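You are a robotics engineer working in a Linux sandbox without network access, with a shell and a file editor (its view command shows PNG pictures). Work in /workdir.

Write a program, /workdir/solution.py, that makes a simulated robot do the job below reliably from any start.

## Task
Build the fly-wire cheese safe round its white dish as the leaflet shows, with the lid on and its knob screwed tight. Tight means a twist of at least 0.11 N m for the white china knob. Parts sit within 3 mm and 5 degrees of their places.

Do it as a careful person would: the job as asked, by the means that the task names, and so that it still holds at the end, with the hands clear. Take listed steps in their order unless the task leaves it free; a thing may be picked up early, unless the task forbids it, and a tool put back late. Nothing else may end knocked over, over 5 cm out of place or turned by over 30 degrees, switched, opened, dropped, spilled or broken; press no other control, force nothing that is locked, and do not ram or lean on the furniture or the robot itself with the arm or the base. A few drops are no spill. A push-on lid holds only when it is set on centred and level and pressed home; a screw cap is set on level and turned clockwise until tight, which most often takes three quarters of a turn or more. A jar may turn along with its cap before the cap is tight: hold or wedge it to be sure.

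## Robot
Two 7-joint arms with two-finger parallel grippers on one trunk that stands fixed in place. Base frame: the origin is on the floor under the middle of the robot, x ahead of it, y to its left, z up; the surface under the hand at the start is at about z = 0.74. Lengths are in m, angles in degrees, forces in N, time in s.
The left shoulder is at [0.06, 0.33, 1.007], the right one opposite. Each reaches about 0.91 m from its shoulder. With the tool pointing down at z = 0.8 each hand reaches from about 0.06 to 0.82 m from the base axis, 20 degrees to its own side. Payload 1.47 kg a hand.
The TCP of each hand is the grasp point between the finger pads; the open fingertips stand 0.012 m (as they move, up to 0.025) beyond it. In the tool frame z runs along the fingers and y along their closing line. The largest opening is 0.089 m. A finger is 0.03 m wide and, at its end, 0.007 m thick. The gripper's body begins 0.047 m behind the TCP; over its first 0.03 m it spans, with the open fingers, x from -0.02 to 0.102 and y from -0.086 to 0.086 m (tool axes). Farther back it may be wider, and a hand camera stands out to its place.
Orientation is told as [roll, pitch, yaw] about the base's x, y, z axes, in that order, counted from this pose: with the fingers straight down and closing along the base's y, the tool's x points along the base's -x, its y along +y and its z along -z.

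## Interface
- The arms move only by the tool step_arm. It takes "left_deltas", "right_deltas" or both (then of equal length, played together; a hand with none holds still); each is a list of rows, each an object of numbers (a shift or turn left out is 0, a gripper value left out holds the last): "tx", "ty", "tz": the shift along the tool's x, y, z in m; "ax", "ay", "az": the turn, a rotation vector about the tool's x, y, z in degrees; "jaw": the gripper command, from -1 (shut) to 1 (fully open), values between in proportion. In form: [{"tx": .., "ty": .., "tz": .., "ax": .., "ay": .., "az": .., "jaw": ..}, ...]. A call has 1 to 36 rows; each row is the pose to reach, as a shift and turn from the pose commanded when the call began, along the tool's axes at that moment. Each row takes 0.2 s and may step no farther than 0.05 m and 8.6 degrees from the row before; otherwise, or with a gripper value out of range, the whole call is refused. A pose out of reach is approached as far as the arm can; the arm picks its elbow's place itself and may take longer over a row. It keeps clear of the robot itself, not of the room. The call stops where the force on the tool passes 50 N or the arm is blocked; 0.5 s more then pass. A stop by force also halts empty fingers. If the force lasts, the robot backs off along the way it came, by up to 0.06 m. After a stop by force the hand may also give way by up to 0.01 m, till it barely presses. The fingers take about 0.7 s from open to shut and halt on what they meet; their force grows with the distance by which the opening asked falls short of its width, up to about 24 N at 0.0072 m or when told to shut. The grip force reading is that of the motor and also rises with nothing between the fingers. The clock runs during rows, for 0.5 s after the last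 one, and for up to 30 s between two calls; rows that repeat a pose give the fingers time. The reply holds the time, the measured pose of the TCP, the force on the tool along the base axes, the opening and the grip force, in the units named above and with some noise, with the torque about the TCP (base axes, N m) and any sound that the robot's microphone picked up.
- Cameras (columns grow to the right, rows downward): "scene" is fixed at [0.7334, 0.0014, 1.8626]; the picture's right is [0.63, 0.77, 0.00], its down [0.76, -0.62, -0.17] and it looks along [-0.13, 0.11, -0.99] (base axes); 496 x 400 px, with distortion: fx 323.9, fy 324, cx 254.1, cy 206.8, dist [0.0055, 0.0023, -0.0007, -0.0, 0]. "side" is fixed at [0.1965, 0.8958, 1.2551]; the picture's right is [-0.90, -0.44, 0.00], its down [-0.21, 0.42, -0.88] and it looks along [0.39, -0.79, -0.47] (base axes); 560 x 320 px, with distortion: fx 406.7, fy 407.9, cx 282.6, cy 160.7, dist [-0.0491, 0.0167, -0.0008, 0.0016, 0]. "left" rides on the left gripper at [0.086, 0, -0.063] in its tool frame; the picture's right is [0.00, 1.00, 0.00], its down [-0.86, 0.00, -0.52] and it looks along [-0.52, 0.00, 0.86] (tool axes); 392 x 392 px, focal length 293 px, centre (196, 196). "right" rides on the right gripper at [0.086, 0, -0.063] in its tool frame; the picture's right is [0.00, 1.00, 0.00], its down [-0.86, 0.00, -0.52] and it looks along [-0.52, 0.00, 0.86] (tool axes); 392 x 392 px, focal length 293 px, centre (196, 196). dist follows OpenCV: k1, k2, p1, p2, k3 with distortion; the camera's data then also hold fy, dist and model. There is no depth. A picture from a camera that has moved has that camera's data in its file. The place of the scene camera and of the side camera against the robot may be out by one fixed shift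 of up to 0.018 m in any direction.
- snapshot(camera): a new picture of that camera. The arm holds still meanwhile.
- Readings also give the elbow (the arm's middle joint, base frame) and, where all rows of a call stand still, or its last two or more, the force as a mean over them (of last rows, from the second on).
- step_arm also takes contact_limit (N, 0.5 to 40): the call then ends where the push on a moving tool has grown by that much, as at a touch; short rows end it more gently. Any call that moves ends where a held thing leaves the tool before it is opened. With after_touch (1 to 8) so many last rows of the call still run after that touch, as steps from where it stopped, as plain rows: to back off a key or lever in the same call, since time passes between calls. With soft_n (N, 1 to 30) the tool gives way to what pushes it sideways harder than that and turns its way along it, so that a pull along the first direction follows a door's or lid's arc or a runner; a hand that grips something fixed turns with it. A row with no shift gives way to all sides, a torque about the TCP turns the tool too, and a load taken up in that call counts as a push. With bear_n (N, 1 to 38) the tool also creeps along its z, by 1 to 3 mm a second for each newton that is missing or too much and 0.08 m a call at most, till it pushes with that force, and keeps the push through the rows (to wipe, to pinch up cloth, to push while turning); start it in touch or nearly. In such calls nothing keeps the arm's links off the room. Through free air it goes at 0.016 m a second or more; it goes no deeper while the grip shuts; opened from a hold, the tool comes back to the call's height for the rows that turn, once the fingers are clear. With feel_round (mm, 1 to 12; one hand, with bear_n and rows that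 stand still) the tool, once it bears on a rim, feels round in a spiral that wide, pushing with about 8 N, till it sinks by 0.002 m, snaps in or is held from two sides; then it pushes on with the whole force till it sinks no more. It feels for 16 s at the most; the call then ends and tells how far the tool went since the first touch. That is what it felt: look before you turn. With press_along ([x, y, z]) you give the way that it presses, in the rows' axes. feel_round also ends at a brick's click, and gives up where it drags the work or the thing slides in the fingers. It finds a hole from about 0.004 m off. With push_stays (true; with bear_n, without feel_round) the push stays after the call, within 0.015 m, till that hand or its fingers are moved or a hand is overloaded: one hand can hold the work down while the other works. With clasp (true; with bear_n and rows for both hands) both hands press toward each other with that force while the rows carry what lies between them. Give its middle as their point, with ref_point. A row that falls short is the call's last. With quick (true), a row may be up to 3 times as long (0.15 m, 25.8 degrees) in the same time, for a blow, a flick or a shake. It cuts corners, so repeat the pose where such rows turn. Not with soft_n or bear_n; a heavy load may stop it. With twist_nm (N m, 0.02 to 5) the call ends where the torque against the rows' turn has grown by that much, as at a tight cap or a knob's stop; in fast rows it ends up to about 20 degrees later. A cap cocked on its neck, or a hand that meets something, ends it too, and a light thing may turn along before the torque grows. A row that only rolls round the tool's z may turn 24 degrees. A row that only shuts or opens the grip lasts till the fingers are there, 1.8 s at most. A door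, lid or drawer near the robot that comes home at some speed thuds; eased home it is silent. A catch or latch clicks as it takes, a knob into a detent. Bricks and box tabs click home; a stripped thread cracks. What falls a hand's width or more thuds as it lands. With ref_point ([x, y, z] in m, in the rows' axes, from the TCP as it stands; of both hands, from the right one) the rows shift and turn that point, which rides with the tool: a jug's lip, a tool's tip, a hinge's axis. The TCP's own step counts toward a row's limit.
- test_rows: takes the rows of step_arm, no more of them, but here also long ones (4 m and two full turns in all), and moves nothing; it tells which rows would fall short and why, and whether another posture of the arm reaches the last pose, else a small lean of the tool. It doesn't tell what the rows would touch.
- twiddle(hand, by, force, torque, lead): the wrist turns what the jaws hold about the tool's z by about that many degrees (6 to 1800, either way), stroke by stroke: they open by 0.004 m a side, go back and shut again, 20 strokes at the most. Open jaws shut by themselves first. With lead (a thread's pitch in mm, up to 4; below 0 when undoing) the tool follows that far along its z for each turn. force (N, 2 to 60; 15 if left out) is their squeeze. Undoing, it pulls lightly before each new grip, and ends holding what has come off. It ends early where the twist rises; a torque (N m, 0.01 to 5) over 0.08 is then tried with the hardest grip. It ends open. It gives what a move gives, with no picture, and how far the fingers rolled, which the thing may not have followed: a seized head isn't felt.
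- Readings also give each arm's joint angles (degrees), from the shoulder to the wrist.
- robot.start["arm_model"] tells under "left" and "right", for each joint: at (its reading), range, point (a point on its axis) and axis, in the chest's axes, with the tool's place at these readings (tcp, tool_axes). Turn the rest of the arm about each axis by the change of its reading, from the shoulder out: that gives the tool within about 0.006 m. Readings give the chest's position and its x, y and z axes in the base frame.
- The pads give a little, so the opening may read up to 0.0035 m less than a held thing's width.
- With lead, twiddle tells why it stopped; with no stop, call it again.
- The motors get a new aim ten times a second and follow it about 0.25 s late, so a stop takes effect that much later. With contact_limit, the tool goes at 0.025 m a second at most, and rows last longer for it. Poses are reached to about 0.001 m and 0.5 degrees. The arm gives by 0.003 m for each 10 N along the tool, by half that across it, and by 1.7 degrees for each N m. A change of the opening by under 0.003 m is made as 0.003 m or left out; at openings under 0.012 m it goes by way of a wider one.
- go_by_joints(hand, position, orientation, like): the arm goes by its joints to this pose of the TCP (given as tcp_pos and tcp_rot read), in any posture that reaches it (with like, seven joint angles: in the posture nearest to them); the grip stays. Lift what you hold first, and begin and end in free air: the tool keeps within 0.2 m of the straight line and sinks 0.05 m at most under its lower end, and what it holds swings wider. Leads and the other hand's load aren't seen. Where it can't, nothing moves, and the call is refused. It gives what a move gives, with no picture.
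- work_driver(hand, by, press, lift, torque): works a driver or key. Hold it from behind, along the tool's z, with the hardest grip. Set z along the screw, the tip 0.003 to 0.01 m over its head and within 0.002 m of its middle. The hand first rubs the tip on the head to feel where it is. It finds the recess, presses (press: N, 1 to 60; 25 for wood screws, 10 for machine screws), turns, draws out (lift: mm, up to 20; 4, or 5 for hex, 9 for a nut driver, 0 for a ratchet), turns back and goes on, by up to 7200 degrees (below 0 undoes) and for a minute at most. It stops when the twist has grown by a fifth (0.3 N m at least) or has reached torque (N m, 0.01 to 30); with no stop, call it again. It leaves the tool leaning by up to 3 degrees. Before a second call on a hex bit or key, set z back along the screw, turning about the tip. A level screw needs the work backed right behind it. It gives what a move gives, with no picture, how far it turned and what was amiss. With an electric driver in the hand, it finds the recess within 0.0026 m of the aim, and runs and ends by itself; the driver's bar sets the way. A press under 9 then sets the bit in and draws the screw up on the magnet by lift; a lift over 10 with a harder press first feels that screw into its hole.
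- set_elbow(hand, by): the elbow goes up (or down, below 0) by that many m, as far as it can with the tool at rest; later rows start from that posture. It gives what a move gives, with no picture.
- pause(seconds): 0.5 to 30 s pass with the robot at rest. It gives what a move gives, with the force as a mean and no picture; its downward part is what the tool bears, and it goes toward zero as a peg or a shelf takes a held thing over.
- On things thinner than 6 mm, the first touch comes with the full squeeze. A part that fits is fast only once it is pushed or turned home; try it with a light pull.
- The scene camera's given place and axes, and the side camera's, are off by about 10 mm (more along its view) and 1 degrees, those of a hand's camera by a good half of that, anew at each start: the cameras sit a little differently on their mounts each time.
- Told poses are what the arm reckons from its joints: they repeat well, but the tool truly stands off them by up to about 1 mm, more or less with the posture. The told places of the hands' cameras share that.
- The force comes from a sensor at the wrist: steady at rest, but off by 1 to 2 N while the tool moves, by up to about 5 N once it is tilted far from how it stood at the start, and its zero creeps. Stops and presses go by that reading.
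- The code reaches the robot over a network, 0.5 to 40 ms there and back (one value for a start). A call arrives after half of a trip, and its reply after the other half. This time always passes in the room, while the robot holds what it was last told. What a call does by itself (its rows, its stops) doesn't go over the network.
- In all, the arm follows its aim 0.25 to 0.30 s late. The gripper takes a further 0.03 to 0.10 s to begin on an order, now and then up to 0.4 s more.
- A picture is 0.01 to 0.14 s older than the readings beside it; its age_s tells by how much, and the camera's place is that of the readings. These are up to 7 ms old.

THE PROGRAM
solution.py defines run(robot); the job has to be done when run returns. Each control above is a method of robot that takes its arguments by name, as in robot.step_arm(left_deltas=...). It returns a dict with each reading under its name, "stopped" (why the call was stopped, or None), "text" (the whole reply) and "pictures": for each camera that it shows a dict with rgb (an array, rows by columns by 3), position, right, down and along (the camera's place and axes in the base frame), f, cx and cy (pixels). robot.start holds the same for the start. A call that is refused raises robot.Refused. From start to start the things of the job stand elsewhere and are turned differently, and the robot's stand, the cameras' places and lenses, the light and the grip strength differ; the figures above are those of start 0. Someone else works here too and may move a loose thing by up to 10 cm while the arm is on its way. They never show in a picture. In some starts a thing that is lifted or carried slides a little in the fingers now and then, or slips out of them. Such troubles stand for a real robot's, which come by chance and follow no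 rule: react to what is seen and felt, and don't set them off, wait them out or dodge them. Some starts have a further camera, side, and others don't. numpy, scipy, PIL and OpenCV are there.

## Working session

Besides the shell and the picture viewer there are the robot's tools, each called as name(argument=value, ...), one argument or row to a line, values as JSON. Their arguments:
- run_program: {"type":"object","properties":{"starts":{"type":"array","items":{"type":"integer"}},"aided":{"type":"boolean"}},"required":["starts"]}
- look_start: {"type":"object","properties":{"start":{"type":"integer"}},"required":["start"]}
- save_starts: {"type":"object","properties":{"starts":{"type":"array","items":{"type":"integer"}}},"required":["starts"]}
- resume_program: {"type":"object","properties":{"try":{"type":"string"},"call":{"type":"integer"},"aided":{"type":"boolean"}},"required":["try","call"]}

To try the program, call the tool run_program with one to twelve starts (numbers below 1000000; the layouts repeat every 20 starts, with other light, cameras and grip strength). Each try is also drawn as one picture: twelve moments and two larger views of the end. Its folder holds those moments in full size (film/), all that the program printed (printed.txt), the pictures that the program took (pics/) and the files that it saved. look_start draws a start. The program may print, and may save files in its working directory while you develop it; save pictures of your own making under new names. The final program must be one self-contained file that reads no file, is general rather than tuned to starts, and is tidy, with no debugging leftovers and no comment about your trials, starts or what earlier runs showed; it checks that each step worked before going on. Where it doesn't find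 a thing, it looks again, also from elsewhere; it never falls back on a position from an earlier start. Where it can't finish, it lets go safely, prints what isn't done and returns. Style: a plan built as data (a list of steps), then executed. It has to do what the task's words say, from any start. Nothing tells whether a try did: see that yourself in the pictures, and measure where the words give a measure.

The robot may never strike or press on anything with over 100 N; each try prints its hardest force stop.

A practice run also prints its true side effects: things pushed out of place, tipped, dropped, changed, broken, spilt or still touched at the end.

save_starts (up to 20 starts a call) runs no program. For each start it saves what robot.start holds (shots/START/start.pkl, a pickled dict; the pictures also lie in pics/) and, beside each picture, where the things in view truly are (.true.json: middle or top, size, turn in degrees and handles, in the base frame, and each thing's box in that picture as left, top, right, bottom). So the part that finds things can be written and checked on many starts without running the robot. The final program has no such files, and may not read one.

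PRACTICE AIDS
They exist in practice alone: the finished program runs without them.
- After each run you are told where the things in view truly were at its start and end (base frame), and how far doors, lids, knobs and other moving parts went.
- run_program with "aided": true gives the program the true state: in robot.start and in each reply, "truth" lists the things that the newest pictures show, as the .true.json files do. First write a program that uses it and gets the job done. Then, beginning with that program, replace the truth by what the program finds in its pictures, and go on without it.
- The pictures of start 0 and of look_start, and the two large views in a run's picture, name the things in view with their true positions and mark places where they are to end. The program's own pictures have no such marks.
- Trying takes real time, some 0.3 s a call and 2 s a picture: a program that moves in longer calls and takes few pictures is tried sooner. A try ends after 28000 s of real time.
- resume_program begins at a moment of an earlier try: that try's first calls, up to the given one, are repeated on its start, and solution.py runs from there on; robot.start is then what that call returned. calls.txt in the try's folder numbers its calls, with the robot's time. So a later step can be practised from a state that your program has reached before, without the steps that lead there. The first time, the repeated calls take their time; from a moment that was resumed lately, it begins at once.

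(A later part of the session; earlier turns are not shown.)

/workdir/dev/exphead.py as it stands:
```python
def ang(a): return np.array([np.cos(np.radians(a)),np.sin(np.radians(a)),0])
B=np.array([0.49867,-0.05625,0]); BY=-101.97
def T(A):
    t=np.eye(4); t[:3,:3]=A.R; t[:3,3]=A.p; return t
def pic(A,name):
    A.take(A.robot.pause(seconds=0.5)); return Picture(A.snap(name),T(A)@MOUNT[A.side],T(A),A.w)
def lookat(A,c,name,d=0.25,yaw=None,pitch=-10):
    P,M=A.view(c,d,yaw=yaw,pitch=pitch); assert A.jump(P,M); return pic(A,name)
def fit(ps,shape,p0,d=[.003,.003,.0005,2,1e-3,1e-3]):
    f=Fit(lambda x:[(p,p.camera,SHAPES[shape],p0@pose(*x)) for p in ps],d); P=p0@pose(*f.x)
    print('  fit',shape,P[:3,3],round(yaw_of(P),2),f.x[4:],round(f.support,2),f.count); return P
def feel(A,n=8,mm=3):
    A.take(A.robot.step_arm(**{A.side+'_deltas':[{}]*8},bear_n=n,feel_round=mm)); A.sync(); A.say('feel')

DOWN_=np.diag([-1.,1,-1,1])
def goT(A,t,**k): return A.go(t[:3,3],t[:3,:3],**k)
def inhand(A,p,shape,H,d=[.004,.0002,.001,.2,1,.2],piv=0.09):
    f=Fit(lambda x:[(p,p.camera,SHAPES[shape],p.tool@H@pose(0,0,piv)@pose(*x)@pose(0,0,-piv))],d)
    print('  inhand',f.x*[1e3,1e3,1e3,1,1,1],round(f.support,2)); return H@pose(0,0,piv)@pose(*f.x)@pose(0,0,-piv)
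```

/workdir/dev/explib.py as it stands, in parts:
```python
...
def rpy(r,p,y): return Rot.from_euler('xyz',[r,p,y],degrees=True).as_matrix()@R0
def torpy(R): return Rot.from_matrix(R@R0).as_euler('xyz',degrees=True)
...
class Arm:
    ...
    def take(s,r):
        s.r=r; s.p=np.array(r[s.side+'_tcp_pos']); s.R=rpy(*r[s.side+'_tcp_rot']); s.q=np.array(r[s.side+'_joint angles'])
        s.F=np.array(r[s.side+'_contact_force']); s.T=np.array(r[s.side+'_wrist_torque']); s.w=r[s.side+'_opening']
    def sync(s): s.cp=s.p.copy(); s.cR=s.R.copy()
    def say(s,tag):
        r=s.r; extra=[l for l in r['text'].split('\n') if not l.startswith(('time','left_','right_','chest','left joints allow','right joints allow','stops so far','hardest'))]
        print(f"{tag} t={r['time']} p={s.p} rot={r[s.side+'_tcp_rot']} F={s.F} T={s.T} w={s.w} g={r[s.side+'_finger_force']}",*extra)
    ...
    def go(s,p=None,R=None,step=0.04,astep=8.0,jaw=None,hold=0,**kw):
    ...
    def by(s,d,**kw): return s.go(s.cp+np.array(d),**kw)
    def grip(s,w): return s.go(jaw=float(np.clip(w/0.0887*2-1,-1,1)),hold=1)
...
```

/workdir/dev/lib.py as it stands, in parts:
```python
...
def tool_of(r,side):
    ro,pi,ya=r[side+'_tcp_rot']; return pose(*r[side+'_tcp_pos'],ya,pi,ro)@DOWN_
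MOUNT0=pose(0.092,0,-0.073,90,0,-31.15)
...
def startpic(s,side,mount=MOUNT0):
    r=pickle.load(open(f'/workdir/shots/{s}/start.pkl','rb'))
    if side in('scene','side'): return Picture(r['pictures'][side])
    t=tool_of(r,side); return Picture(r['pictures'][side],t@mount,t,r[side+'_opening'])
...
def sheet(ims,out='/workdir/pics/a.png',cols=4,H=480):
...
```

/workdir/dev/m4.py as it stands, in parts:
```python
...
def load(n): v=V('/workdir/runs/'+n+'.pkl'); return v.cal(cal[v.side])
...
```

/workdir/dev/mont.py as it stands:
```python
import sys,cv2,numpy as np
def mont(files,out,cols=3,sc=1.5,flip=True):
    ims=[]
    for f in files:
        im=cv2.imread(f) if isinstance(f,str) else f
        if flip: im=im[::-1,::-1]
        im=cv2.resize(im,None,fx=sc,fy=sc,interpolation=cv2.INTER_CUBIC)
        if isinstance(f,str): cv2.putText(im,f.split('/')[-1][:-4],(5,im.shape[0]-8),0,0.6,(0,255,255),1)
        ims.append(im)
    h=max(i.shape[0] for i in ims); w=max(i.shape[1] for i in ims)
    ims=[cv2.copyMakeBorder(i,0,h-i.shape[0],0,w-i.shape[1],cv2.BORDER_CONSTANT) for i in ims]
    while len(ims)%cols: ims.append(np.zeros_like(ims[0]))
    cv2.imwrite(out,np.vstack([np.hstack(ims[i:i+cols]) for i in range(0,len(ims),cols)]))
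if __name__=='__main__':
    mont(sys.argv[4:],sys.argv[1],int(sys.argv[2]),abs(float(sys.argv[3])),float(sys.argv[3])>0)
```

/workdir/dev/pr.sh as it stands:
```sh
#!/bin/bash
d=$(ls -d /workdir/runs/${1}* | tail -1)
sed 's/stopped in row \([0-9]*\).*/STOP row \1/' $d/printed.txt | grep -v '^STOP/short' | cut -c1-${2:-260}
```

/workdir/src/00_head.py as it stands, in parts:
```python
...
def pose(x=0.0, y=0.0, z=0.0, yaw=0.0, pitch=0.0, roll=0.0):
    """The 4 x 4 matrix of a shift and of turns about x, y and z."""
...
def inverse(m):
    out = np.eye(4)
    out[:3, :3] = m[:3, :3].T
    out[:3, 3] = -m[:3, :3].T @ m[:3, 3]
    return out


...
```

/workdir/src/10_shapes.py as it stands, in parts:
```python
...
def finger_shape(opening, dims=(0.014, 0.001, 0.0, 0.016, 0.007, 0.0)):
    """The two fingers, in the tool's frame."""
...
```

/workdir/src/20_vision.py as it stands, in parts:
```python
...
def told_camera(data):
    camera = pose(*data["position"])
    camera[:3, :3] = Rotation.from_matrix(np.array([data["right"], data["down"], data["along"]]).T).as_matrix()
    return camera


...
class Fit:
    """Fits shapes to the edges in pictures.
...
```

resume_program(
  try="011_start3",
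  call=254,
  aided=true,
)

```text
start 3: the program ran to its end; ended at 538 s after 25 calls; force stops 0; side effects: none; picture: runs/012_start3/film.png
truly, at the start (base frame, m): oak safe base middle [0.499, -0.056, 0.751], turned -102.0 degrees; grooved corner post middle [0.449, 0.254, 0.811], turned -87.0 degrees; fly-wire panel middle [0.649, 0.222, 0.798], turned -114.0 degrees; grooved corner post middle [0.451, 0.2, 0.811], turned 3.0 degrees; fly-wire panel middle [0.691, 0.203, 0.798], turned -114.0 degrees; grooved corner post middle [0.454, 0.146, 0.811], turned -87.0 degrees; fly-wire panel middle [0.733, 0.185, 0.798], turned -114.0 degrees; grooved corner post middle [0.457, 0.092, 0.811], turned -177.0 degrees; fly-wire panel middle [0.775, 0.166, 0.798], turned -114.0 degrees; white cheese dish middle [0.502, 0.393, 0.754], turned -31.0 degrees; square top frame middle [0.52, -0.262, 0.747], turned -90.0 degrees; green safe lid middle [0.723, -0.242, 0.759], turned 163.0 degrees; white china knob middle [0.553, -0.441, 0.754], turned -10.0 degrees; post rack middle [0.453, 0.173, 0.751], turned -87.0 degrees; panel rack middle [0.712, 0.194, 0.75], turned -114.0 degrees
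truly, at the end (base frame, m): oak safe base middle [0.499, -0.056, 0.751], turned -102.0 degrees; grooved corner post middle [0.444, 0.029, 0.811], turned -102.0 degrees; fly-wire panel middle [0.484, -0.126, 0.814], turned -12.0 degrees; grooved corner post middle [0.585, 0.0, 0.811], turned 168.0 degrees; fly-wire panel middle [0.57, -0.07, 0.814], turned -102.0 degrees; grooved corner post middle [0.414, -0.111, 0.811], turned -12.0 degrees; fly-wire panel middle [0.514, 0.015, 0.814], turned -12.0 degrees; grooved corner post middle [0.555, -0.141, 0.811], turned 78.0 degrees; fly-wire panel middle [0.429, -0.041, 0.814], turned -102.0 degrees; white cheese dish middle [0.499, -0.055, 0.77], turned -32.0 degrees; square top frame middle [0.499, -0.056, 0.874], turned -102.0 degrees; green safe lid middle [0.499, -0.056, 0.892], turned 167.0 degrees; white china knob middle [0.499, -0.056, 0.916], turned -11.0 degrees; post rack middle [0.453, 0.173, 0.751], turned -87.0 degrees; panel rack middle [0.678, 0.202, 0.75], turned -114.0 degrees
9]
chest axes: [[1.0, 0.0, 0.0], [0.0, 1.0, 0.0], [0.0, 0.0, 1.0]]
fingers rolled: 720.0
strokes: 6
twiddle t=478.8 p=[ 0.4988 -0.0542  0.9445] rot=[2.3, 0.1, 149.4] F=[-0.3  0.4  0. ] T=[-0.06 -0.04  0.  ] w=0.0467 g=0.1 fingers rolled: 720.0 strokes: 6
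time: 478.8
left_tcp_pos: [0.3, 0.3295, 0.9997]
left_tcp_rot: [0.0, 0.1, 90.1]
left_contact_force: [0.2, 0.3, 0.0]
left_mean force: [0.19, 0.28, 0.03]
left_wrist_torque: [-0.06, 0.04, 0.0]
left_opening: 0.0248
left_finger_force: 0.2
left_joint angles: [-0.7, -49.2, 0.5, 150.6, 0.5, 78.6, -90.3]
left_elbow: [-0.1271, 0.3269, 1.2379]
right_tcp_pos: [0.4988, -0.0542, 0.9445]
right_tcp_rot: [2.3, 0.1, 149.4]
right_contact_force: [-0.3, 0.4, 0.0]
right_mean force: [-0.38, 0.45, -0.05]
right_wrist_torque: [-0.06, -0.04, 0.0]
right_opening: 0.0467
right_finger_force: 0.1
right_joint angles: [22.8, 12.1, 10.6, 105.6, -3.6, 64.7, 65.5]
right_elbow: [0.159, -0.2779, 1.2831]
chest position: [0.0001, 0.0, 1.0069]
chest axes: [[1.0, 0.0, 0.0], [0.0, 1.0, 0.0], [0.0, 0.0, 1.0]]
fingers rolled: 720.0
strokes: 6
twiddle t=529.7 p=[ 0.4996 -0.055   0.9488] rot=[2.3, 1.4, 118.7] F=[-0.3  0.6 -0.1] T=[-0.09 -0.05  0.01] w=0.0464 g=0.0 fingers rolled: 580.0 strokes: 6 stopped: the twist at the wrist rose to the torque asked for
time: 529.7
left_tcp_pos: [0.3, 0.3295, 0.9997]
left_tcp_rot: [0.0, 0.1, 90.1]
left_contact_force: [0.0, 0.1, 0.0]
left_mean force: [0.0, 0.19, -0.02]
left_wrist_torque: [-0.03, 0.0, 0.0]
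left_opening: 0.0248
left_finger_force: 0.1
left_joint angles: [-0.7, -49.2, 0.5, 150.6, 0.5, 78.6, -90.3]
left_elbow: [-0.1271, 0.3269, 1.2379]
right_tcp_pos: [0.4996, -0.055, 0.9488]
right_tcp_rot: [2.3, 1.4, 118.7]
right_contact_force: [-0.3, 0.6, -0.1]
right_mean force: [-0.33, 0.46, -0.08]
right_wrist_torque: [-0.09, -0.05, 0.01]
right_opening: 0.0464
right_finger_force: 0.0
right_joint angles: [25.8, 12.1, 7.4, 104.6, -3.0, 65.9, 95.6]
right_elbow: [0.1579, -0.275, 1.283]
chest position: [0.0001, 0.0, 1.0069]
chest axes: [[1.0, 0.0, 0.0], [0.0, 1.0, 0.0], [0.0, 0.0, 1.0]]
fingers rolled: 580.0
strokes: 6
stopped: the twist at the wrist rose to the torque asked for
regrip t=532.6 p=[ 0.4997 -0.055   0.9488] rot=[2.3, 1.4, 118.7] F=[-0.4  0.5  0. ] T=[-0.07 -0.05  0.01] w=0.0288 g=21.0
turn t=535.8 p=[ 0.4998 -0.0551  0.949 ] rot=[2.4, 1.4, 115.3] F=[-0.6  0.4  0.2] T=[-0.08 -0.09  0.09] w=0.0288 g=21.2 stopped in row 10 (right hand): the torque grew by the amount asked; the commanded pose is now the measured one
```

```bash
cd /workdir; cat runs/012_start3/printed.txt | grep -v '^left_' | cut -c1-600
```

```text
STOP/short t=367.1 p=[ 0.5004 -0.0551  0.9423] rot=[0.1, -0.7, -120.1] F=[-0.3  0.5  0.3] T=[-0.07 -0.02  0.03] w=0.0316 g=26.5 stopped in row 14 (right hand): the force on the tool changed by as much as was asked; the commanded pose now lies on the row's line, as far along as the tool got
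knob in t=367.1 p=[ 0.5004 -0.0551  0.9423] rot=[0.1, -0.7, -120.1] F=[-0.3  0.5  0.3] T=[-0.07 -0.02  0.03] w=0.0316 g=26.5 stopped in row 14 (right hand): the force on the tool changed by as much as was asked; the commanded pose now lies on the row's line, as far along as the tool got
bear t=370.2 p=[ 0.5007 -0.0547  0.9423] rot=[0.1, -0.7, -120.2] F=[-1.7 -0.5  4.8] T=[-0.08  0.03  0.02] w=0.0316 g=26.9
turn t=372.6 p=[ 0.5008 -0.0547  0.9421] rot=[0.3, 0.2, 150.1] F=[-1.5 -0.5  3.3] T=[ 0.15 -0.1   0.04] w=0.0316 g=26.6
pull t=374.2 p=[ 0.501  -0.0546  0.9431] rot=[0.9, -0.1, 150.0] F=[-0.3  0.4 -1.5] T=[-0.03 -0.08  0.01] w=0.0316 g=26.8
STOP/short t=375.7 p=[ 0.5011 -0.0546  0.9424] rot=[0.7, -0.1, 150.1] F=[-0.9  0.   0.4] T=[ 0.07 -0.14  0.01] w=0.0316 g=26.6 stopped in row 5 (right hand): the force on the tool changed by as much as was asked; the commanded pose now lies on the row's line, as far along as the tool got
twiddle t=426.7 p=[ 0.5008 -0.0539  0.9409] rot=[1.5, 0.3, 149.6] F=[-0.5  0.6  0.1] T=[-0.08 -0.08  0.01] w=0.0472 g=0.1 fingers rolled: 720.0 strokes: 6
time: 426.7
right_tcp_pos: [0.5008, -0.0539, 0.9409]
right_tcp_rot: [1.5, 0.3, 149.6]
right_contact_force: [-0.5, 0.6, 0.1]
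right_mean force: [-0.54, 0.37, 0.35]
right_wrist_torque: [-0.08, -0.08, 0.01]
right_opening: 0.0472
right_finger_force: 0.1
right_joint angles: [22.3, 11.9, 11.0, 106.5, -3.6, 63.1, 65.1]
right_elbow: [0.1589, -0.279, 1.283]
chest position: [0.0001, 0.0, 1.0069]
chest axes: [[1.0, 0.0, 0.0], [0.0, 1.0, 0.0], [0.0, 0.0, 1.0]]
fingers rolled: 720.0
strokes: 6
twiddle t=478.8 p=[ 0.4988 -0.0542  0.9445] rot=[2.3, 0.1, 149.4] F=[-0.3  0.4  0. ] T=[-0.06 -0.04  0.  ] w=0.0467 g=0.1 fingers rolled: 720.0 strokes: 6
time: 478.8
right_tcp_pos: [0.4988, -0.0542, 0.9445]
right_tcp_rot: [2.3, 0.1, 149.4]
right_contact_force: [-0.3, 0.4, 0.0]
right_mean force: [-0.38, 0.45, -0.05]
right_wrist_torque: [-0.06, -0.04, 0.0]
right_opening: 0.0467
right_finger_force: 0.1
right_joint angles: [22.8, 12.1, 10.6, 105.6, -3.6, 64.7, 65.5]
right_elbow: [0.159, -0.2779, 1.2831]
chest position: [0.0001, 0.0, 1.0069]
chest axes: [[1.0, 0.0, 0.0], [0.0, 1.0, 0.0], [0.0, 0.0, 1.0]]
fingers rolled: 720.0
strokes: 6
twiddle t=529.7 p=[ 0.4996 -0.055   0.9488] rot=[2.3, 1.4, 118.7] F=[-0.3  0.6 -0.1] T=[-0.09 -0.05  0.01] w=0.0464 g=0.0 fingers rolled: 580.0 strokes: 6 stopped: the twist at the wrist rose to the torque asked for
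time: 529.7
right_tcp_pos: [0.4996, -0.055, 0.9488]
right_tcp_rot: [2.3, 1.4, 118.7]
right_contact_force: [-0.3, 0.6, -0.1]
right_mean force: [-0.33, 0.46, -0.08]
right_wrist_torque: [-0.09, -0.05, 0.01]
right_opening: 0.0464
right_finger_force: 0.0
right_joint angles: [25.8, 12.1, 7.4, 104.6, -3.0, 65.9, 95.6]
right_elbow: [0.1579, -0.275, 1.283]
chest position: [0.0001, 0.0, 1.0069]
chest axes: [[1.0, 0.0, 0.0], [0.0, 1.0, 0.0], [0.0, 0.0, 1.0]]
fingers rolled: 580.0
strokes: 6
stopped: the twist at the wrist rose to the torque asked for
regrip t=532.6 p=[ 0.4997 -0.055   0.9488] rot=[2.3, 1.4, 118.7] F=[-0.4  0.5  0. ] T=[-0.07 -0.05  0.01] w=0.0288 g=21.0
turn t=535.8 p=[ 0.4998 -0.0551  0.949 ] rot=[2.4, 1.4, 115.3] F=[-0.6  0.4  0.2] T=[-0.08 -0.09  0.09] w=0.0288 g=21.2 stopped in row 10 (right hand): the torque grew by the amount asked; the commanded pose is now the measured one
```

```bash
cd /workdir; sed -n 253,264p runs/012_start3/calls.txt; cat > dev/expG.py <<'E'
def run(robot):
    R=Arm(robot,'right'); c=R.p.copy(); z=c[2]; tot=0
    def turn(a,per,dz=0,**k):
        n=int(np.ceil(abs(a)/per)); y=torpy(R.R)[2]
        r=robot.step_arm(right_deltas=[{'az':a*(i+1)/n,'tz':dz*(i+1)/n} for i in range(n)],**k); R.take(r); R.sync(); return r
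    R.say('start')
    turn(90,15,bear_n=3,twist_nm=0.1); R.say('first'); tot=90
    for s in range(12):
        R.grip(0.042); R.say('open'); q7=R.q[6]
        turn(-130-q7,22); R.go([c[0],c[1],0.9415-tot/360*0.001],rpy(0,0,torpy(R.R)[2])); R.grip(0); R.say('shut'); q7=R.q[6]
        r=turn(260,10,dz=0.0007,twist_nm=0.06); tot+=R.q[6]-q7; R.say(f'turn {tot:.0f}')
        if r['stopped']: break
    for i in range(40):
        r=robot.step_arm(right_deltas=[{'az':1.},{'az':2.},{'az':2.},{'az':2.}]); R.take(r); print(i,R.q[6],R.T,R.F,R.w,[l for l in r['text'].split('\n') if 'sound' in l or 'heard' in l or 'crack' in l])
        if abs(R.T[2])>0.9 or R.q[6]>168: break
    R.grip(0.06); R.sync(); R.by([0,0,0.05])
E
cat src/*.py dev/explib.py dev/m3.txt dev/exphead.py dev/expG.py > solution.py
```

```text
253 360.3 s step_arm
254 361.3 s pause
255 362.0 s step_arm
256 362.8 s step_arm
257 363.8 s pause
258 363.8 s snapshot
259 367.1 s step_arm
260 368.1 s pause
261 368.1 s snapshot
262 370.2 s step_arm
263 372.6 s step_arm
264 374.2 s step_arm
```

resume_program(
  try="012_start3",
  call=260,
  aided=true,
)

```text
start 3: the program ran to its end; ended at 524 s after 76 calls; force stops 0; side effects: none; picture: runs/013_start3/film.png
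truly, at the start (base frame, m): oak safe base middle [0.499, -0.056, 0.751], turned -102.0 degrees; grooved corner post middle [0.449, 0.254, 0.811], turned -87.0 degrees; fly-wire panel middle [0.649, 0.222, 0.798], turned -114.0 degrees; grooved corner post middle [0.451, 0.2, 0.811], turned 3.0 degrees; fly-wire panel middle [0.691, 0.203, 0.798], turned -114.0 degrees; grooved corner post middle [0.454, 0.146, 0.811], turned -87.0 degrees; fly-wire panel middle [0.733, 0.185, 0.798], turned -114.0 degrees; grooved corner post middle [0.457, 0.092, 0.811], turned -177.0 degrees; fly-wire panel middle [0.775, 0.166, 0.798], turned -114.0 degrees; white cheese dish middle [0.502, 0.393, 0.754], turned -31.0 degrees; square top frame middle [0.52, -0.262, 0.747], turned -90.0 degrees; green safe lid middle [0.723, -0.242, 0.759], turned 163.0 degrees; white china knob middle [0.553, -0.441, 0.754], turned -10.0 degrees; post rack middle [0.453, 0.173, 0.751], turned -87.0 degrees; panel rack middle [0.712, 0.194, 0.75], turned -114.0 degrees
truly, at the end (base frame, m): oak safe base middle [0.499, -0.056, 0.751], turned -102.0 degrees; grooved corner post middle [0.444, 0.03, 0.811], turned -102.0 degrees; fly-wire panel middle [0.483, -0.126, 0.814], turned -12.0 degrees; grooved corner post middle [0.585, -0.001, 0.811], turned 168.0 degrees; fly-wire panel middle [0.57, -0.071, 0.814], turned -103.0 degrees; grooved corner post middle [0.414, -0.111, 0.811], turned -12.0 degrees; fly-wire panel middle [0.515, 0.015, 0.814], turned -13.0 degrees; grooved corner post middle [0.554, -0.141, 0.811], turned 78.0 degrees; fly-wire panel middle [0.429, -0.04, 0.814], turned -103.0 degrees; white cheese dish middle [0.499, -0.055, 0.77], turned -33.0 degrees; square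 top frame middle [0.499, -0.056, 0.874], turned -103.0 degrees; green safe lid middle [0.499, -0.056, 0.892], turned 166.0 degrees; white china knob middle [0.499, -0.056, 0.916], turned -11.0 degrees; post rack middle [0.453, 0.173, 0.751], turned -87.0 degrees; panel rack middle [0.678, 0.202, 0.75], turned -114.0 degrees
ot=[0.1, 0.0, -17.5] F=[-0.6  0.   0.3] T=[-0.1  -0.07  0.02] w=0.0316 g=26.9
turn 1883 t=465.2 p=[ 0.5006 -0.0548  0.9364] rot=[0.1, -0.1, 82.6] F=[-0.8 -0.1  0. ] T=[-0.09 -0.07  0.  ] w=0.0316 g=26.7
open t=466.4 p=[ 0.5006 -0.0548  0.9364] rot=[0.1, -0.1, 82.6] F=[-0.4  0.4  0. ] T=[-0.05 -0.05  0.01] w=0.042 g=0.1
shut t=471.2 p=[ 0.5004 -0.054   0.9361] rot=[0.3, -0.1, -17.5] F=[-0.8 -0.7  0.3] T=[-0.08 -0.07  0.02] w=0.0316 g=27.4
turn 2114 t=477.4 p=[ 0.5002 -0.0542  0.9356] rot=[0.1, -0.2, 108.1] F=[-0.2 -0.3 -0.2] T=[-0.09 -0.09 -0.11] w=0.0316 g=27.2 stopped in row 25 (right hand): the torque grew by the amount asked; the commanded pose is now the measured one
0 106.6 [-0.07 -0.02  0.07] [-0.6  0.   0. ] 0.0316 []
1 108.4 [-0.05 -0.07  0.11] [-0.7  0.  -0.1] 0.0316 []
2 110.1 [-0.03 -0.07  0.12] [-0.9 -0.2  0.1] 0.0316 []
3 112.3 [-0.09 -0.04  0.12] [-0.6 -0.1 -0.2] 0.0316 []
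4 114.1 [-0.04 -0.07  0.17] [-0.6 -0.1  0.1] 0.0316 []
5 116.3 [-0.05 -0.08  0.18] [-0.5  0.   0. ] 0.0316 []
6 118.1 [-0.06 -0.05  0.2 ] [-0.4  0.   0. ] 0.0316 []
7 120.1 [-0.05 -0.07  0.2 ] [-0.5  0.  -0.1] 0.0316 []
8 122.2 [-0.08 -0.04  0.2 ] [-1.4 -1.9  0.4] 0.0316 []
9 123.8 [-0.06 -0.06  0.36] [-0.8 -0.8  0. ] 0.0316 []
10 125.3 [-0.08 -0.05  0.52] [-0.4 -0.1 -0.1] 0.0316 []
11 127.5 [-0.06 -0.06  0.56] [-0.1  0.3 -0.1] 0.0316 []
12 129.4 [-0.03 -0.06  0.57] [-0.2  0.1  0.1] 0.0316 []
13 131.4 [-0.04 -0.05  0.57] [ 0.   0.3 -0.1] 0.0316 []
14 133.4 [-0.06 -0.06  0.51] [-0.1  1.8 -0.1] 0.0316 []
15 135.4 [-0.07 -0.06  0.47] [-0.6  0.1  0.1] 0.0316 []
16 137.6 [-0.07 -0.07  0.44] [-0.1  0.5  0. ] 0.0316 []
17 139.3 [-0.09 -0.05  0.52] [-0.2  0.5  0.1] 0.0316 []
18 141.2 [-0.04 -0.09  0.51] [-0.1  0.4 -0.1] 0.0316 []
19 143.1 [-0.08 -0.05  0.51] [ 0.2  0.6 -0.1] 0.0316 []
20 145.4 [-0.08 -0.08  0.57] [0.1 0.6 0.2] 0.0316 []
21 147.1 [-0.05 -0.08  0.56] [0.1 1.7 0. ] 0.0316 []
22 149.0 [-0.08 -0.08  0.56] [-0.2  0.5  0. ] 0.0316 []
23 151.3 [-0.07 -0.07  0.52] [0.2 0.5 0.2] 0.0316 []
24 153.4 [-0.08 -0.08  0.48] [0.1 0.5 0.1] 0.0316 []
25 155.2 [-0.07 -0.11  0.45] [-0.2  0.3  0. ] 0.0316 []
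26 157.3 [-0.05 -0.07  0.43] [-0.4  0.3 -0.2] 0.0316 []
27 159.2 [-0.07 -0.1   0.5 ] [-0.3  0.4 -0.1] 0.0316 []
28 160.9 [-0.09 -0.1   0.51] [-0.2  0.5  0.1] 0.0316 []
29 163.1 [-0.1  -0.11  0.54] [0.3 0.2 0.1] 0.0316 []
30 164.9 [-0.08 -0.1   0.58] [ 0.3  0.3 -0.1] 0.0316 []
31 166.7 [-0.06 -0.1   0.57] [ 0.2  0.2 -0.2] 0.0316 []
32 169.3 [-0.09 -0.1   0.5 ] [0.5 0.1 0.2] 0.0316 []
```

```bash
cd /workdir; dev/pr.sh 013 220
```

```text
start t=368.1 p=[ 0.5009 -0.0548  0.9422] rot=[0.1, -0.7, -120.1] F=[-0.5  0.2  0. ] T=[-0.05 -0.02  0.02] w=0.0316 g=27.5
first t=369.8 p=[ 0.5008 -0.0545  0.942 ] rot=[0.3, -0.1, 149.7] F=[-0.4 -0.4  2.2] T=[ 0.18 -0.09  0.03] w=0.0316 g=26.6
open t=370.9 p=[ 0.5006 -0.0546  0.9402] rot=[0.7, 0.1, 149.7] F=[-0.3  0.4 -0.4] T=[-0.06 -0.04  0.  ] w=0.042 g=0.0
shut t=375.1 p=[ 0.5016 -0.0552  0.941 ] rot=[0.2, -0.1, -15.2] F=[-0.6  0.2  0.2] T=[-0.07 -0.1   0.02] w=0.0316 g=26.7
turn 346 t=381.3 p=[ 0.501  -0.0545  0.9401] rot=[0.1, 0.0, 84.7] F=[ 0.1  0.6 -0.2] T=[-0.06 -0.03  0.01] w=0.0316 g=26.8
open t=382.4 p=[ 0.501  -0.0545  0.9401] rot=[0.1, -0.1, 84.7] F=[-0.3  0.4 -0.1] T=[-0.06 -0.04  0.01] w=0.042 g=0.1
shut t=387.2 p=[ 0.5008 -0.0551  0.9407] rot=[-0.1, 0.3, -16.9] F=[-0.6 -0.2  0.3] T=[-0.03 -0.06  0.02] w=0.0316 g=26.6
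turn 602 t=394.9 p=[ 0.5012 -0.054   0.9404] rot=[-0.1, -0.1, 83.2] F=[-0.7 -0.9  0.2] T=[-0.07 -0.07  0.  ] w=0.0316 g=27.1
open t=396.0 p=[ 0.5011 -0.0536  0.9396] rot=[-0.1, -0.1, 83.2] F=[-0.2  0.3 -0.1] T=[-0.03 -0.03  0.01] w=0.042 g=0.1
shut t=400.8 p=[ 0.5006 -0.0551  0.9397] rot=[-0.3, -0.1, -17.0] F=[-0.5 -0.2  0.3] T=[-0.04 -0.04  0.01] w=0.0316 g=26.8
turn 859 t=409.0 p=[ 0.5009 -0.0547  0.9393] rot=[-0.1, 0.1, 82.8] F=[-0.5  0.   0. ] T=[ 0.03 -0.15  0.01] w=0.0312 g=26.9
open t=410.1 p=[ 0.5011 -0.0546  0.9393] rot=[0.4, 0.2, 82.8] F=[-0.4  0.4 -0.1] T=[-0.05 -0.06  0.01] w=0.0416 g=0.1
shut t=414.9 p=[ 0.5014 -0.0548  0.94  ] rot=[0.0, 0.2, -17.1] F=[-0.3 -0.3  0.7] T=[-0.08 -0.04 -0.01] w=0.0316 g=27.2
turn 1115 t=424.6 p=[ 0.5013 -0.0552  0.939 ] rot=[0.0, -0.1, 82.9] F=[-0.1  0.4  0.2] T=[-0.09 -0.05  0.02] w=0.0316 g=27.3
open t=425.8 p=[ 0.5013 -0.0552  0.939 ] rot=[0.0, -0.1, 82.9] F=[-0.3  0.6  0.1] T=[-0.09 -0.05  0.  ] w=0.042 g=0.2
shut t=430.6 p=[ 0.5002 -0.0548  0.9388] rot=[-0.3, 0.2, -17.4] F=[-0.4  0.3  0.4] T=[-0.08 -0.04  0.01] w=0.0316 g=26.5
turn 1371 t=439.5 p=[ 0.5004 -0.0547  0.9383] rot=[0.0, 0.0, 82.6] F=[-1.  -1.1  2.7] T=[-0.09 -0.31  0.03] w=0.0316 g=26.8
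open t=440.6 p=[ 0.5002 -0.0548  0.9371] rot=[0.5, 0.1, 82.6] F=[-0.2  0.4 -0.1] T=[-0.07 -0.03  0.01] w=0.042 g=0.0
shut t=445.4 p=[ 0.5011 -0.0555  0.9384] rot=[-0.1, 0.1, -17.6] F=[-0.7 -0.1  0.2] T=[-0.11 -0.04  0.  ] w=0.0316 g=27.0
turn 1627 t=452.8 p=[ 0.5008 -0.0549  0.9378] rot=[0.1, -0.2, 82.5] F=[-0.8  1.1  0.3] T=[-0.1  -0.23  0.01] w=0.0316 g=26.9
open t=453.9 p=[ 0.5006 -0.0551  0.9373] rot=[0.2, -0.2, 82.5] F=[-0.6  0.6 -0.1] T=[-0.09 -0.08  0.01] w=0.042 g=0.2
shut t=458.7 p=[ 0.5002 -0.055   0.9369] rot=[0.1, 0.0, -17.5] F=[-0.6  0.   0.3] T=[-0.1  -0.07  0.02] w=0.0316 g=26.9
turn 1883 t=465.2 p=[ 0.5006 -0.0548  0.9364] rot=[0.1, -0.1, 82.6] F=[-0.8 -0.1  0. ] T=[-0.09 -0.07  0.  ] w=0.0316 g=26.7
open t=466.4 p=[ 0.5006 -0.0548  0.9364] rot=[0.1, -0.1, 82.6] F=[-0.4  0.4  0. ] T=[-0.05 -0.05  0.01] w=0.042 g=0.1
shut t=471.2 p=[ 0.5004 -0.054   0.9361] rot=[0.3, -0.1, -17.5] F=[-0.8 -0.7  0.3] T=[-0.08 -0.07  0.02] w=0.0316 g=27.4
turn 2114 t=477.4 p=[ 0.5002 -0.0542  0.9356] rot=[0.1, -0.2, 108.1] F=[-0.2 -0.3 -0.2] T=[-0.09 -0.09 -0.11] w=0.0316 g=27.2 STOP row 25
0 106.6 [-0.07 -0.02  0.07] [-0.6  0.   0. ] 0.0316 []
1 108.4 [-0.05 -0.07  0.11] [-0.7  0.  -0.1] 0.0316 []
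2 110.1 [-0.03 -0.07  0.12] [-0.9 -0.2  0.1] 0.0316 []
3 112.3 [-0.09 -0.04  0.12] [-0.6 -0.1 -0.2] 0.0316 []
4 114.1 [-0.04 -0.07  0.17] [-0.6 -0.1  0.1] 0.0316 []
5 116.3 [-0.05 -0.08  0.18] [-0.5  0.   0. ] 0.0316 []
6 118.1 [-0.06 -0.05  0.2 ] [-0.4  0.   0. ] 0.0316 []
7 120.1 [-0.05 -0.07  0.2 ] [-0.5  0.  -0.1] 0.0316 []
8 122.2 [-0.08 -0.04  0.2 ] [-1.4 -1.9  0.4] 0.0316 []
9 123.8 [-0.06 -0.06  0.36] [-0.8 -0.8  0. ] 0.0316 []
10 125.3 [-0.08 -0.05  0.52] [-0.4 -0.1 -0.1] 0.0316 []
11 127.5 [-0.06 -0.06  0.56] [-0.1  0.3 -0.1] 0.0316 []
12 129.4 [-0.03 -0.06  0.57] [-0.2  0.1  0.1] 0.0316 []
13 131.4 [-0.04 -0.05  0.57] [ 0.   0.3 -0.1] 0.0316 []
14 133.4 [-0.06 -0.06  0.51] [-0.1  1.8 -0.1] 0.0316 []
15 135.4 [-0.07 -0.06  0.47] [-0.6  0.1  0.1] 0.0316 []
16 137.6 [-0.07 -0.07  0.44] [-0.1  0.5  0. ] 0.0316 []
17 139.3 [-0.09 -0.05  0.52] [-0.2  0.5  0.1] 0.0316 []
18 141.2 [-0.04 -0.09  0.51] [-0.1  0.4 -0.1] 0.0316 []
19 143.1 [-0.08 -0.05  0.51] [ 0.2  0.6 -0.1] 0.0316 []
20 145.4 [-0.08 -0.08  0.57] [0.1 0.6 0.2] 0.0316 []
21 147.1 [-0.05 -0.08  0.56] [0.1 1.7 0. ] 0.0316 []
22 149.0 [-0.08 -0.08  0.56] [-0.2  0.5  0. ] 0.0316 []
23 151.3 [-0.07 -0.07  0.52] [0.2 0.5 0.2] 0.0316 []
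24 153.4 [-0.08 -0.08  0.48] [0.1 0.5 0.1] 0.0316 []
25 155.2 [-0.07 -0.11  0.45] [-0.2  0.3  0. ] 0.0316 []
26 157.3 [-0.05 -0.07  0.43] [-0.4  0.3 -0.2] 0.0316 []
27 159.2 [-0.07 -0.1   0.5 ] [-0.3  0.4 -0.1] 0.0316 []
28 160.9 [-0.09 -0.1   0.51] [-0.2  0.5  0.1] 0.0316 []
29 163.1 [-0.1  -0.11  0.54] [0.3 0.2 0.1] 0.0316 []
30 164.9 [-0.08 -0.1   0.58] [ 0.3  0.3 -0.1] 0.0316 []
31 166.7 [-0.06 -0.1   0.57] [ 0.2  0.2 -0.2] 0.0316 []
32 169.3 [-0.09 -0.1   0.5 ] [0.5 0.1 0.2] 0.0316 []
```

```bash
cd /workdir/dev; cat > /tmp/f3.py <<'E'
import sys; sys.path.insert(0,'/workdir/dev')
from lib import *
ims=[]
for s in range(20):
    r=pickle.load(open(f'/workdir/shots/{s}/start.pkl','rb')); o=[]
    for side in('left','right'):
        m=inverse(MOUNT0)@inverse(tool_of(r,side))@told_camera(r['pictures'][side])
        p=startpic(s,side)
        sh=finger_shape(p.opening,(0.0143,0.003,0,0.016,0.0068,0))
        f=Fit(lambda x:[(p,p.tool@MOUNT0@pose(*x),sh,p.tool)],[.006,.006,.01,.4,.4,.4])
        o.append(f"{side} told {np.round(m[:3,3]*1e3,1)} {np.round(Rotation.from_matrix(m[:3,:3]).as_rotvec(degrees=True),1)} fing {np.round(f.x[:3]*1e3,1)} {np.round(f.x[:2:-1],1)} {f.support:.2f}")
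    print(s,*o,np.round(r['left_tcp_pos'],2),np.round(r['right_tcp_pos'],2))
    ims.append(r['pictures']['scene']['rgb'][:,:,::-1].copy())
sheet(ims,cols=5,H=400)
print(r['pictures']['left']['right'],r['pictures']['left']['position'])
E
python3 /tmp/f3.py
```

```text
0 left told [ 0.6 -2.2 11.1] [0.1 0.1 0.1] fing [-2.7 -1.   4.8] [ 0.2 -0.2 -0.3] 1.00 right told [ 0.2 -0.4 11.8] [0.  0.  0.1] fing [-5.3  3.2  8.1] [-0.1 -0.1 -0.2] 1.00 [0.47 0.26 0.99] [ 0.45 -0.11  0.98]
1 left told [-1.5 -2.1 11.1] [-0.   0.   0.1] fing [-1.4  5.3 18.4] [0.2 0.2 0.3] 1.00 right told [ 0.  -0.8 11.5] [0.  0.  0.1] fing [-1.   2.7 14.1] [-0.   0.   0.2] 1.00 [0.47 0.28 1.03] [ 0.38 -0.08  1.06]
2 left told [ 1.4 -0.7 11.5] [ 0.1 -0.   0. ] fing [2.1 2.3 6.6] [-0.3 -0.1 -0.1] 1.00 right told [ 0.2  0.1 11.9] [ 0. -0.  0.] fing [-1.4 -2.7 12.5] [-0.  -0.2 -0.6] 0.98 [0.43 0.18 1.06] [ 0.43 -0.16  1.  ]
3 left told [ 2.  -0.2 25.5] [ 0. -0.  0.] fing [ 7.5  1.2 -3.2] [-0.   0.1 -0.3] 1.00 right told [ 0.2  0.1 12. ] [-0. -0. -0.] fing [ 1.   1.8 -2.4] [-0.3  0.   0.1] 1.00 [0.41 0.22 1.06] [ 0.45 -0.11  1.02]
4 left told [-1.6  0.6 13. ] [-0.  -0.1  0.1] fing [1.1 0.5 8.3] [-0.2  0.1 -0.1] 1.00 right told [-0.7 -0.4 12.1] [ 0.  -0.   0.1] fing [-2.8 -3.1 16.2] [-0.1 -0.1 -0.3] 1.00 [0.37 0.11 1.07] [ 0.53 -0.3   1.03]
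5 left told [ 2.3  0.2 12.3] [ 0.1 -0.   0.1] fing [ 2.1  6.5 15.2] [-0.3  0.3  0.7] 0.96 right told [ 0.  -0.3 12.4] [ 0.1 -0.   0.1] fing [-2.4 -3.9 17.5] [-0.  -0.2 -0.4] 0.98 [0.4  0.23 1.07] [ 0.45 -0.1   1.01]
6 left told [-1.3  0.5 12.5] [0.1 0.  0.1] fing [-1. -2.  7.] [ 0.2 -0.2 -0.2] 1.00 right told [-0.6 -0.6 11.9] [ 0.1  0.  -0. ] fing [5.1 4.9 4.9] [-0.3 -0.3 -0.5] 1.00 [0.41 0.22 1.09] [ 0.36 -0.14  1.09]
7 left told [ 0.2 -2.2 11.1] [ 0.  -0.1  0. ] fing [-1.8 -3.7 17.6] [ 0.1 -0.1 -0.1] 1.00 right told [ 0.2 -0.8 12.3] [-0.  -0.1 -0. ] fing [ 4.8  5.5 -3.2] [-0.2 -0.  -0.4] 1.00 [0.35 0.61 1.03] [ 0.43 -0.17  1.02]
8 left told [ 1.4 -1.4 11.5] [0.2 0.1 0.1] fing [-4.9 -3.  12.3] [-0.1  0.1  0.1] 1.00 right told [ 0.7 -0.3 11.6] [0.1 0.1 0.1] fing [ 1.  -6.3 13.9] [ 0.  -0.1  0. ] 1.00 [0.35 0.17 1.09] [ 0.44 -0.13  1.02]
9 left told [ 0.4  1.2 13.5] [-0. -0.  0.] fing [ 3.1  4.5 -1.4] [-0.1  0.1 -0.1] 1.00 right told [-0.4 -0.1 12.5] [-0. -0.  0.] fing [ 5.1 -4.  12.8] [-0.1 -0.   0.1] 0.98 [0.43 0.16 1.01] [ 0.43 -0.16  1.05]
10 left told [-2.  -0.4 12.1] [-0.   0.1  0. ] fing [-5.6  4.6  8.2] [ 0.  -0.1  0.3] 1.00 right told [-0.2 -0.3 11.5] [0.  0.1 0. ] fing [-1.4 -1.4  3.9] [-0.1  0.1 -0.2] 0.97 [0.49 0.21 1.  ] [ 0.44 -0.16  1.07]
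11 left told [ 1.4  0.2 12.6] [ 0.  -0.1  0.1] fing [4.3 3.8 7.5] [-0.3  0.1  0.3] 0.95 right told [ 0.  -0.2 12.1] [ 0.1 -0.1  0.1] fing [-4.3  4.8  2.5] [-0.2  0.2  0.2] 1.00 [0.45 0.29 1.03] [ 0.46 -0.04  1.02]
12 left told [-1.7 -1.6 11.4] [-0.  -0.1 -0.1] fing [-1.3  0.4 13.5] [-0.   0.2 -0. ] 1.00 right told [ 0.  -0.7 11.6] [-0.  -0.1 -0. ] fing [3.8 4.5 4.7] [-0.   0.1 -0.2] 0.45 [0.42 0.2  1.04] [ 0.41 -0.22  1.06]
13 left told [ 1.5 -1.4 11.6] [-0.1 -0.1  0.1] fing [ 1.1 -0.8  7.8] [ 0.1  0.2 -0.4] 1.00 right told [ 0.3 -0.3 11.9] [-0.  -0.1  0. ] fing [-8.  -5.1 14.1] [ 0.1 -0.1  0.2] 1.00 [0.52 0.19 0.99] [ 0.56 -0.24  0.99]
14 left told [-2.1 -0.  12.4] [-0.   0.1 -0. ] fing [-1.3  2.9 25.3] [ 0.  -0.1 -0.3] 1.00 right told [-0.4 -0.7 12.1] [-0.   0.1 -0.1] fing [ 1.9  2.2 14.9] [ 0.1 -0.  -0.1] 1.00 [0.46 0.35 1.06] [ 0.46 -0.06  1.02]
15 left told [ 1.1  0.6 12.5] [-0.  -0.1 -0. ] fing [ 0.8  5.5 13.7] [-0.1 -0.1 -0.4] 0.99 right told [-0.2 -0.2 12.1] [-0.  -0.1 -0.1] fing [-7.6  0.9 18.1] [-0.  -0.1  0.1] 1.00 [0.38 0.27 1.09] [ 0.46 -0.06  1.01]
16 left told [-1.  -1.1 11.6] [ 0.  0. -0.] fing [ 3.1 -0.7  1.8] [-0.3  0.1 -0.2] 0.99 right told [-0.1 -0.5 11.5] [ 0. -0.  0.] fing [-1.3  1.7 12.5] [ 0.  -0.1  0.1] 1.00 [0.42 0.2  1.03] [ 0.38 -0.1   1.07]
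17 left told [-0.3  0.6 12.9] [-0.  0.  0.] fing [ 5.4 -2.8 -1.7] [-0.  -0.2 -0.6] 1.00 right told [-0.3 -0.3 11.9] [-0.  0. -0.] fing [ 2.2 -4.  12. ] [ 0.1  0.  -0. ] 1.00 [0.42 0.18 1.06] [ 0.59 -0.3   1.  ]
18 left told [-1.4 -1.5 11.6] [-0.1  0.  -0. ] fing [ 5.1  2.9 10.1] [-0.2  0.3  0. ] 1.00 right told [-0.2 -0.8 11.5] [-0.  0. -0.] fing [0.8 1.4 2.2] [ 0.1  0.1 -0.2] 1.00 [0.47 0.26 1.01] [ 0.58 -0.18  0.98]
19 left told [ 1.7 -1.4 11.5] [-0.  -0.1 -0. ] fing [-0.  -4.4 10.2] [0.1 0.5 1. ] 1.00 right told [ 0.2 -0.5 12.1] [-0.  -0.1 -0. ] fing [-3.1 -1.5 11.9] [-0.1 -0.3  0.1] 0.98 [0.46 0.44 1.06] [ 0.49 -0.07  1.04]
[0.0021 1.     0.0003] [0.3717 0.4454 1.1225]
```

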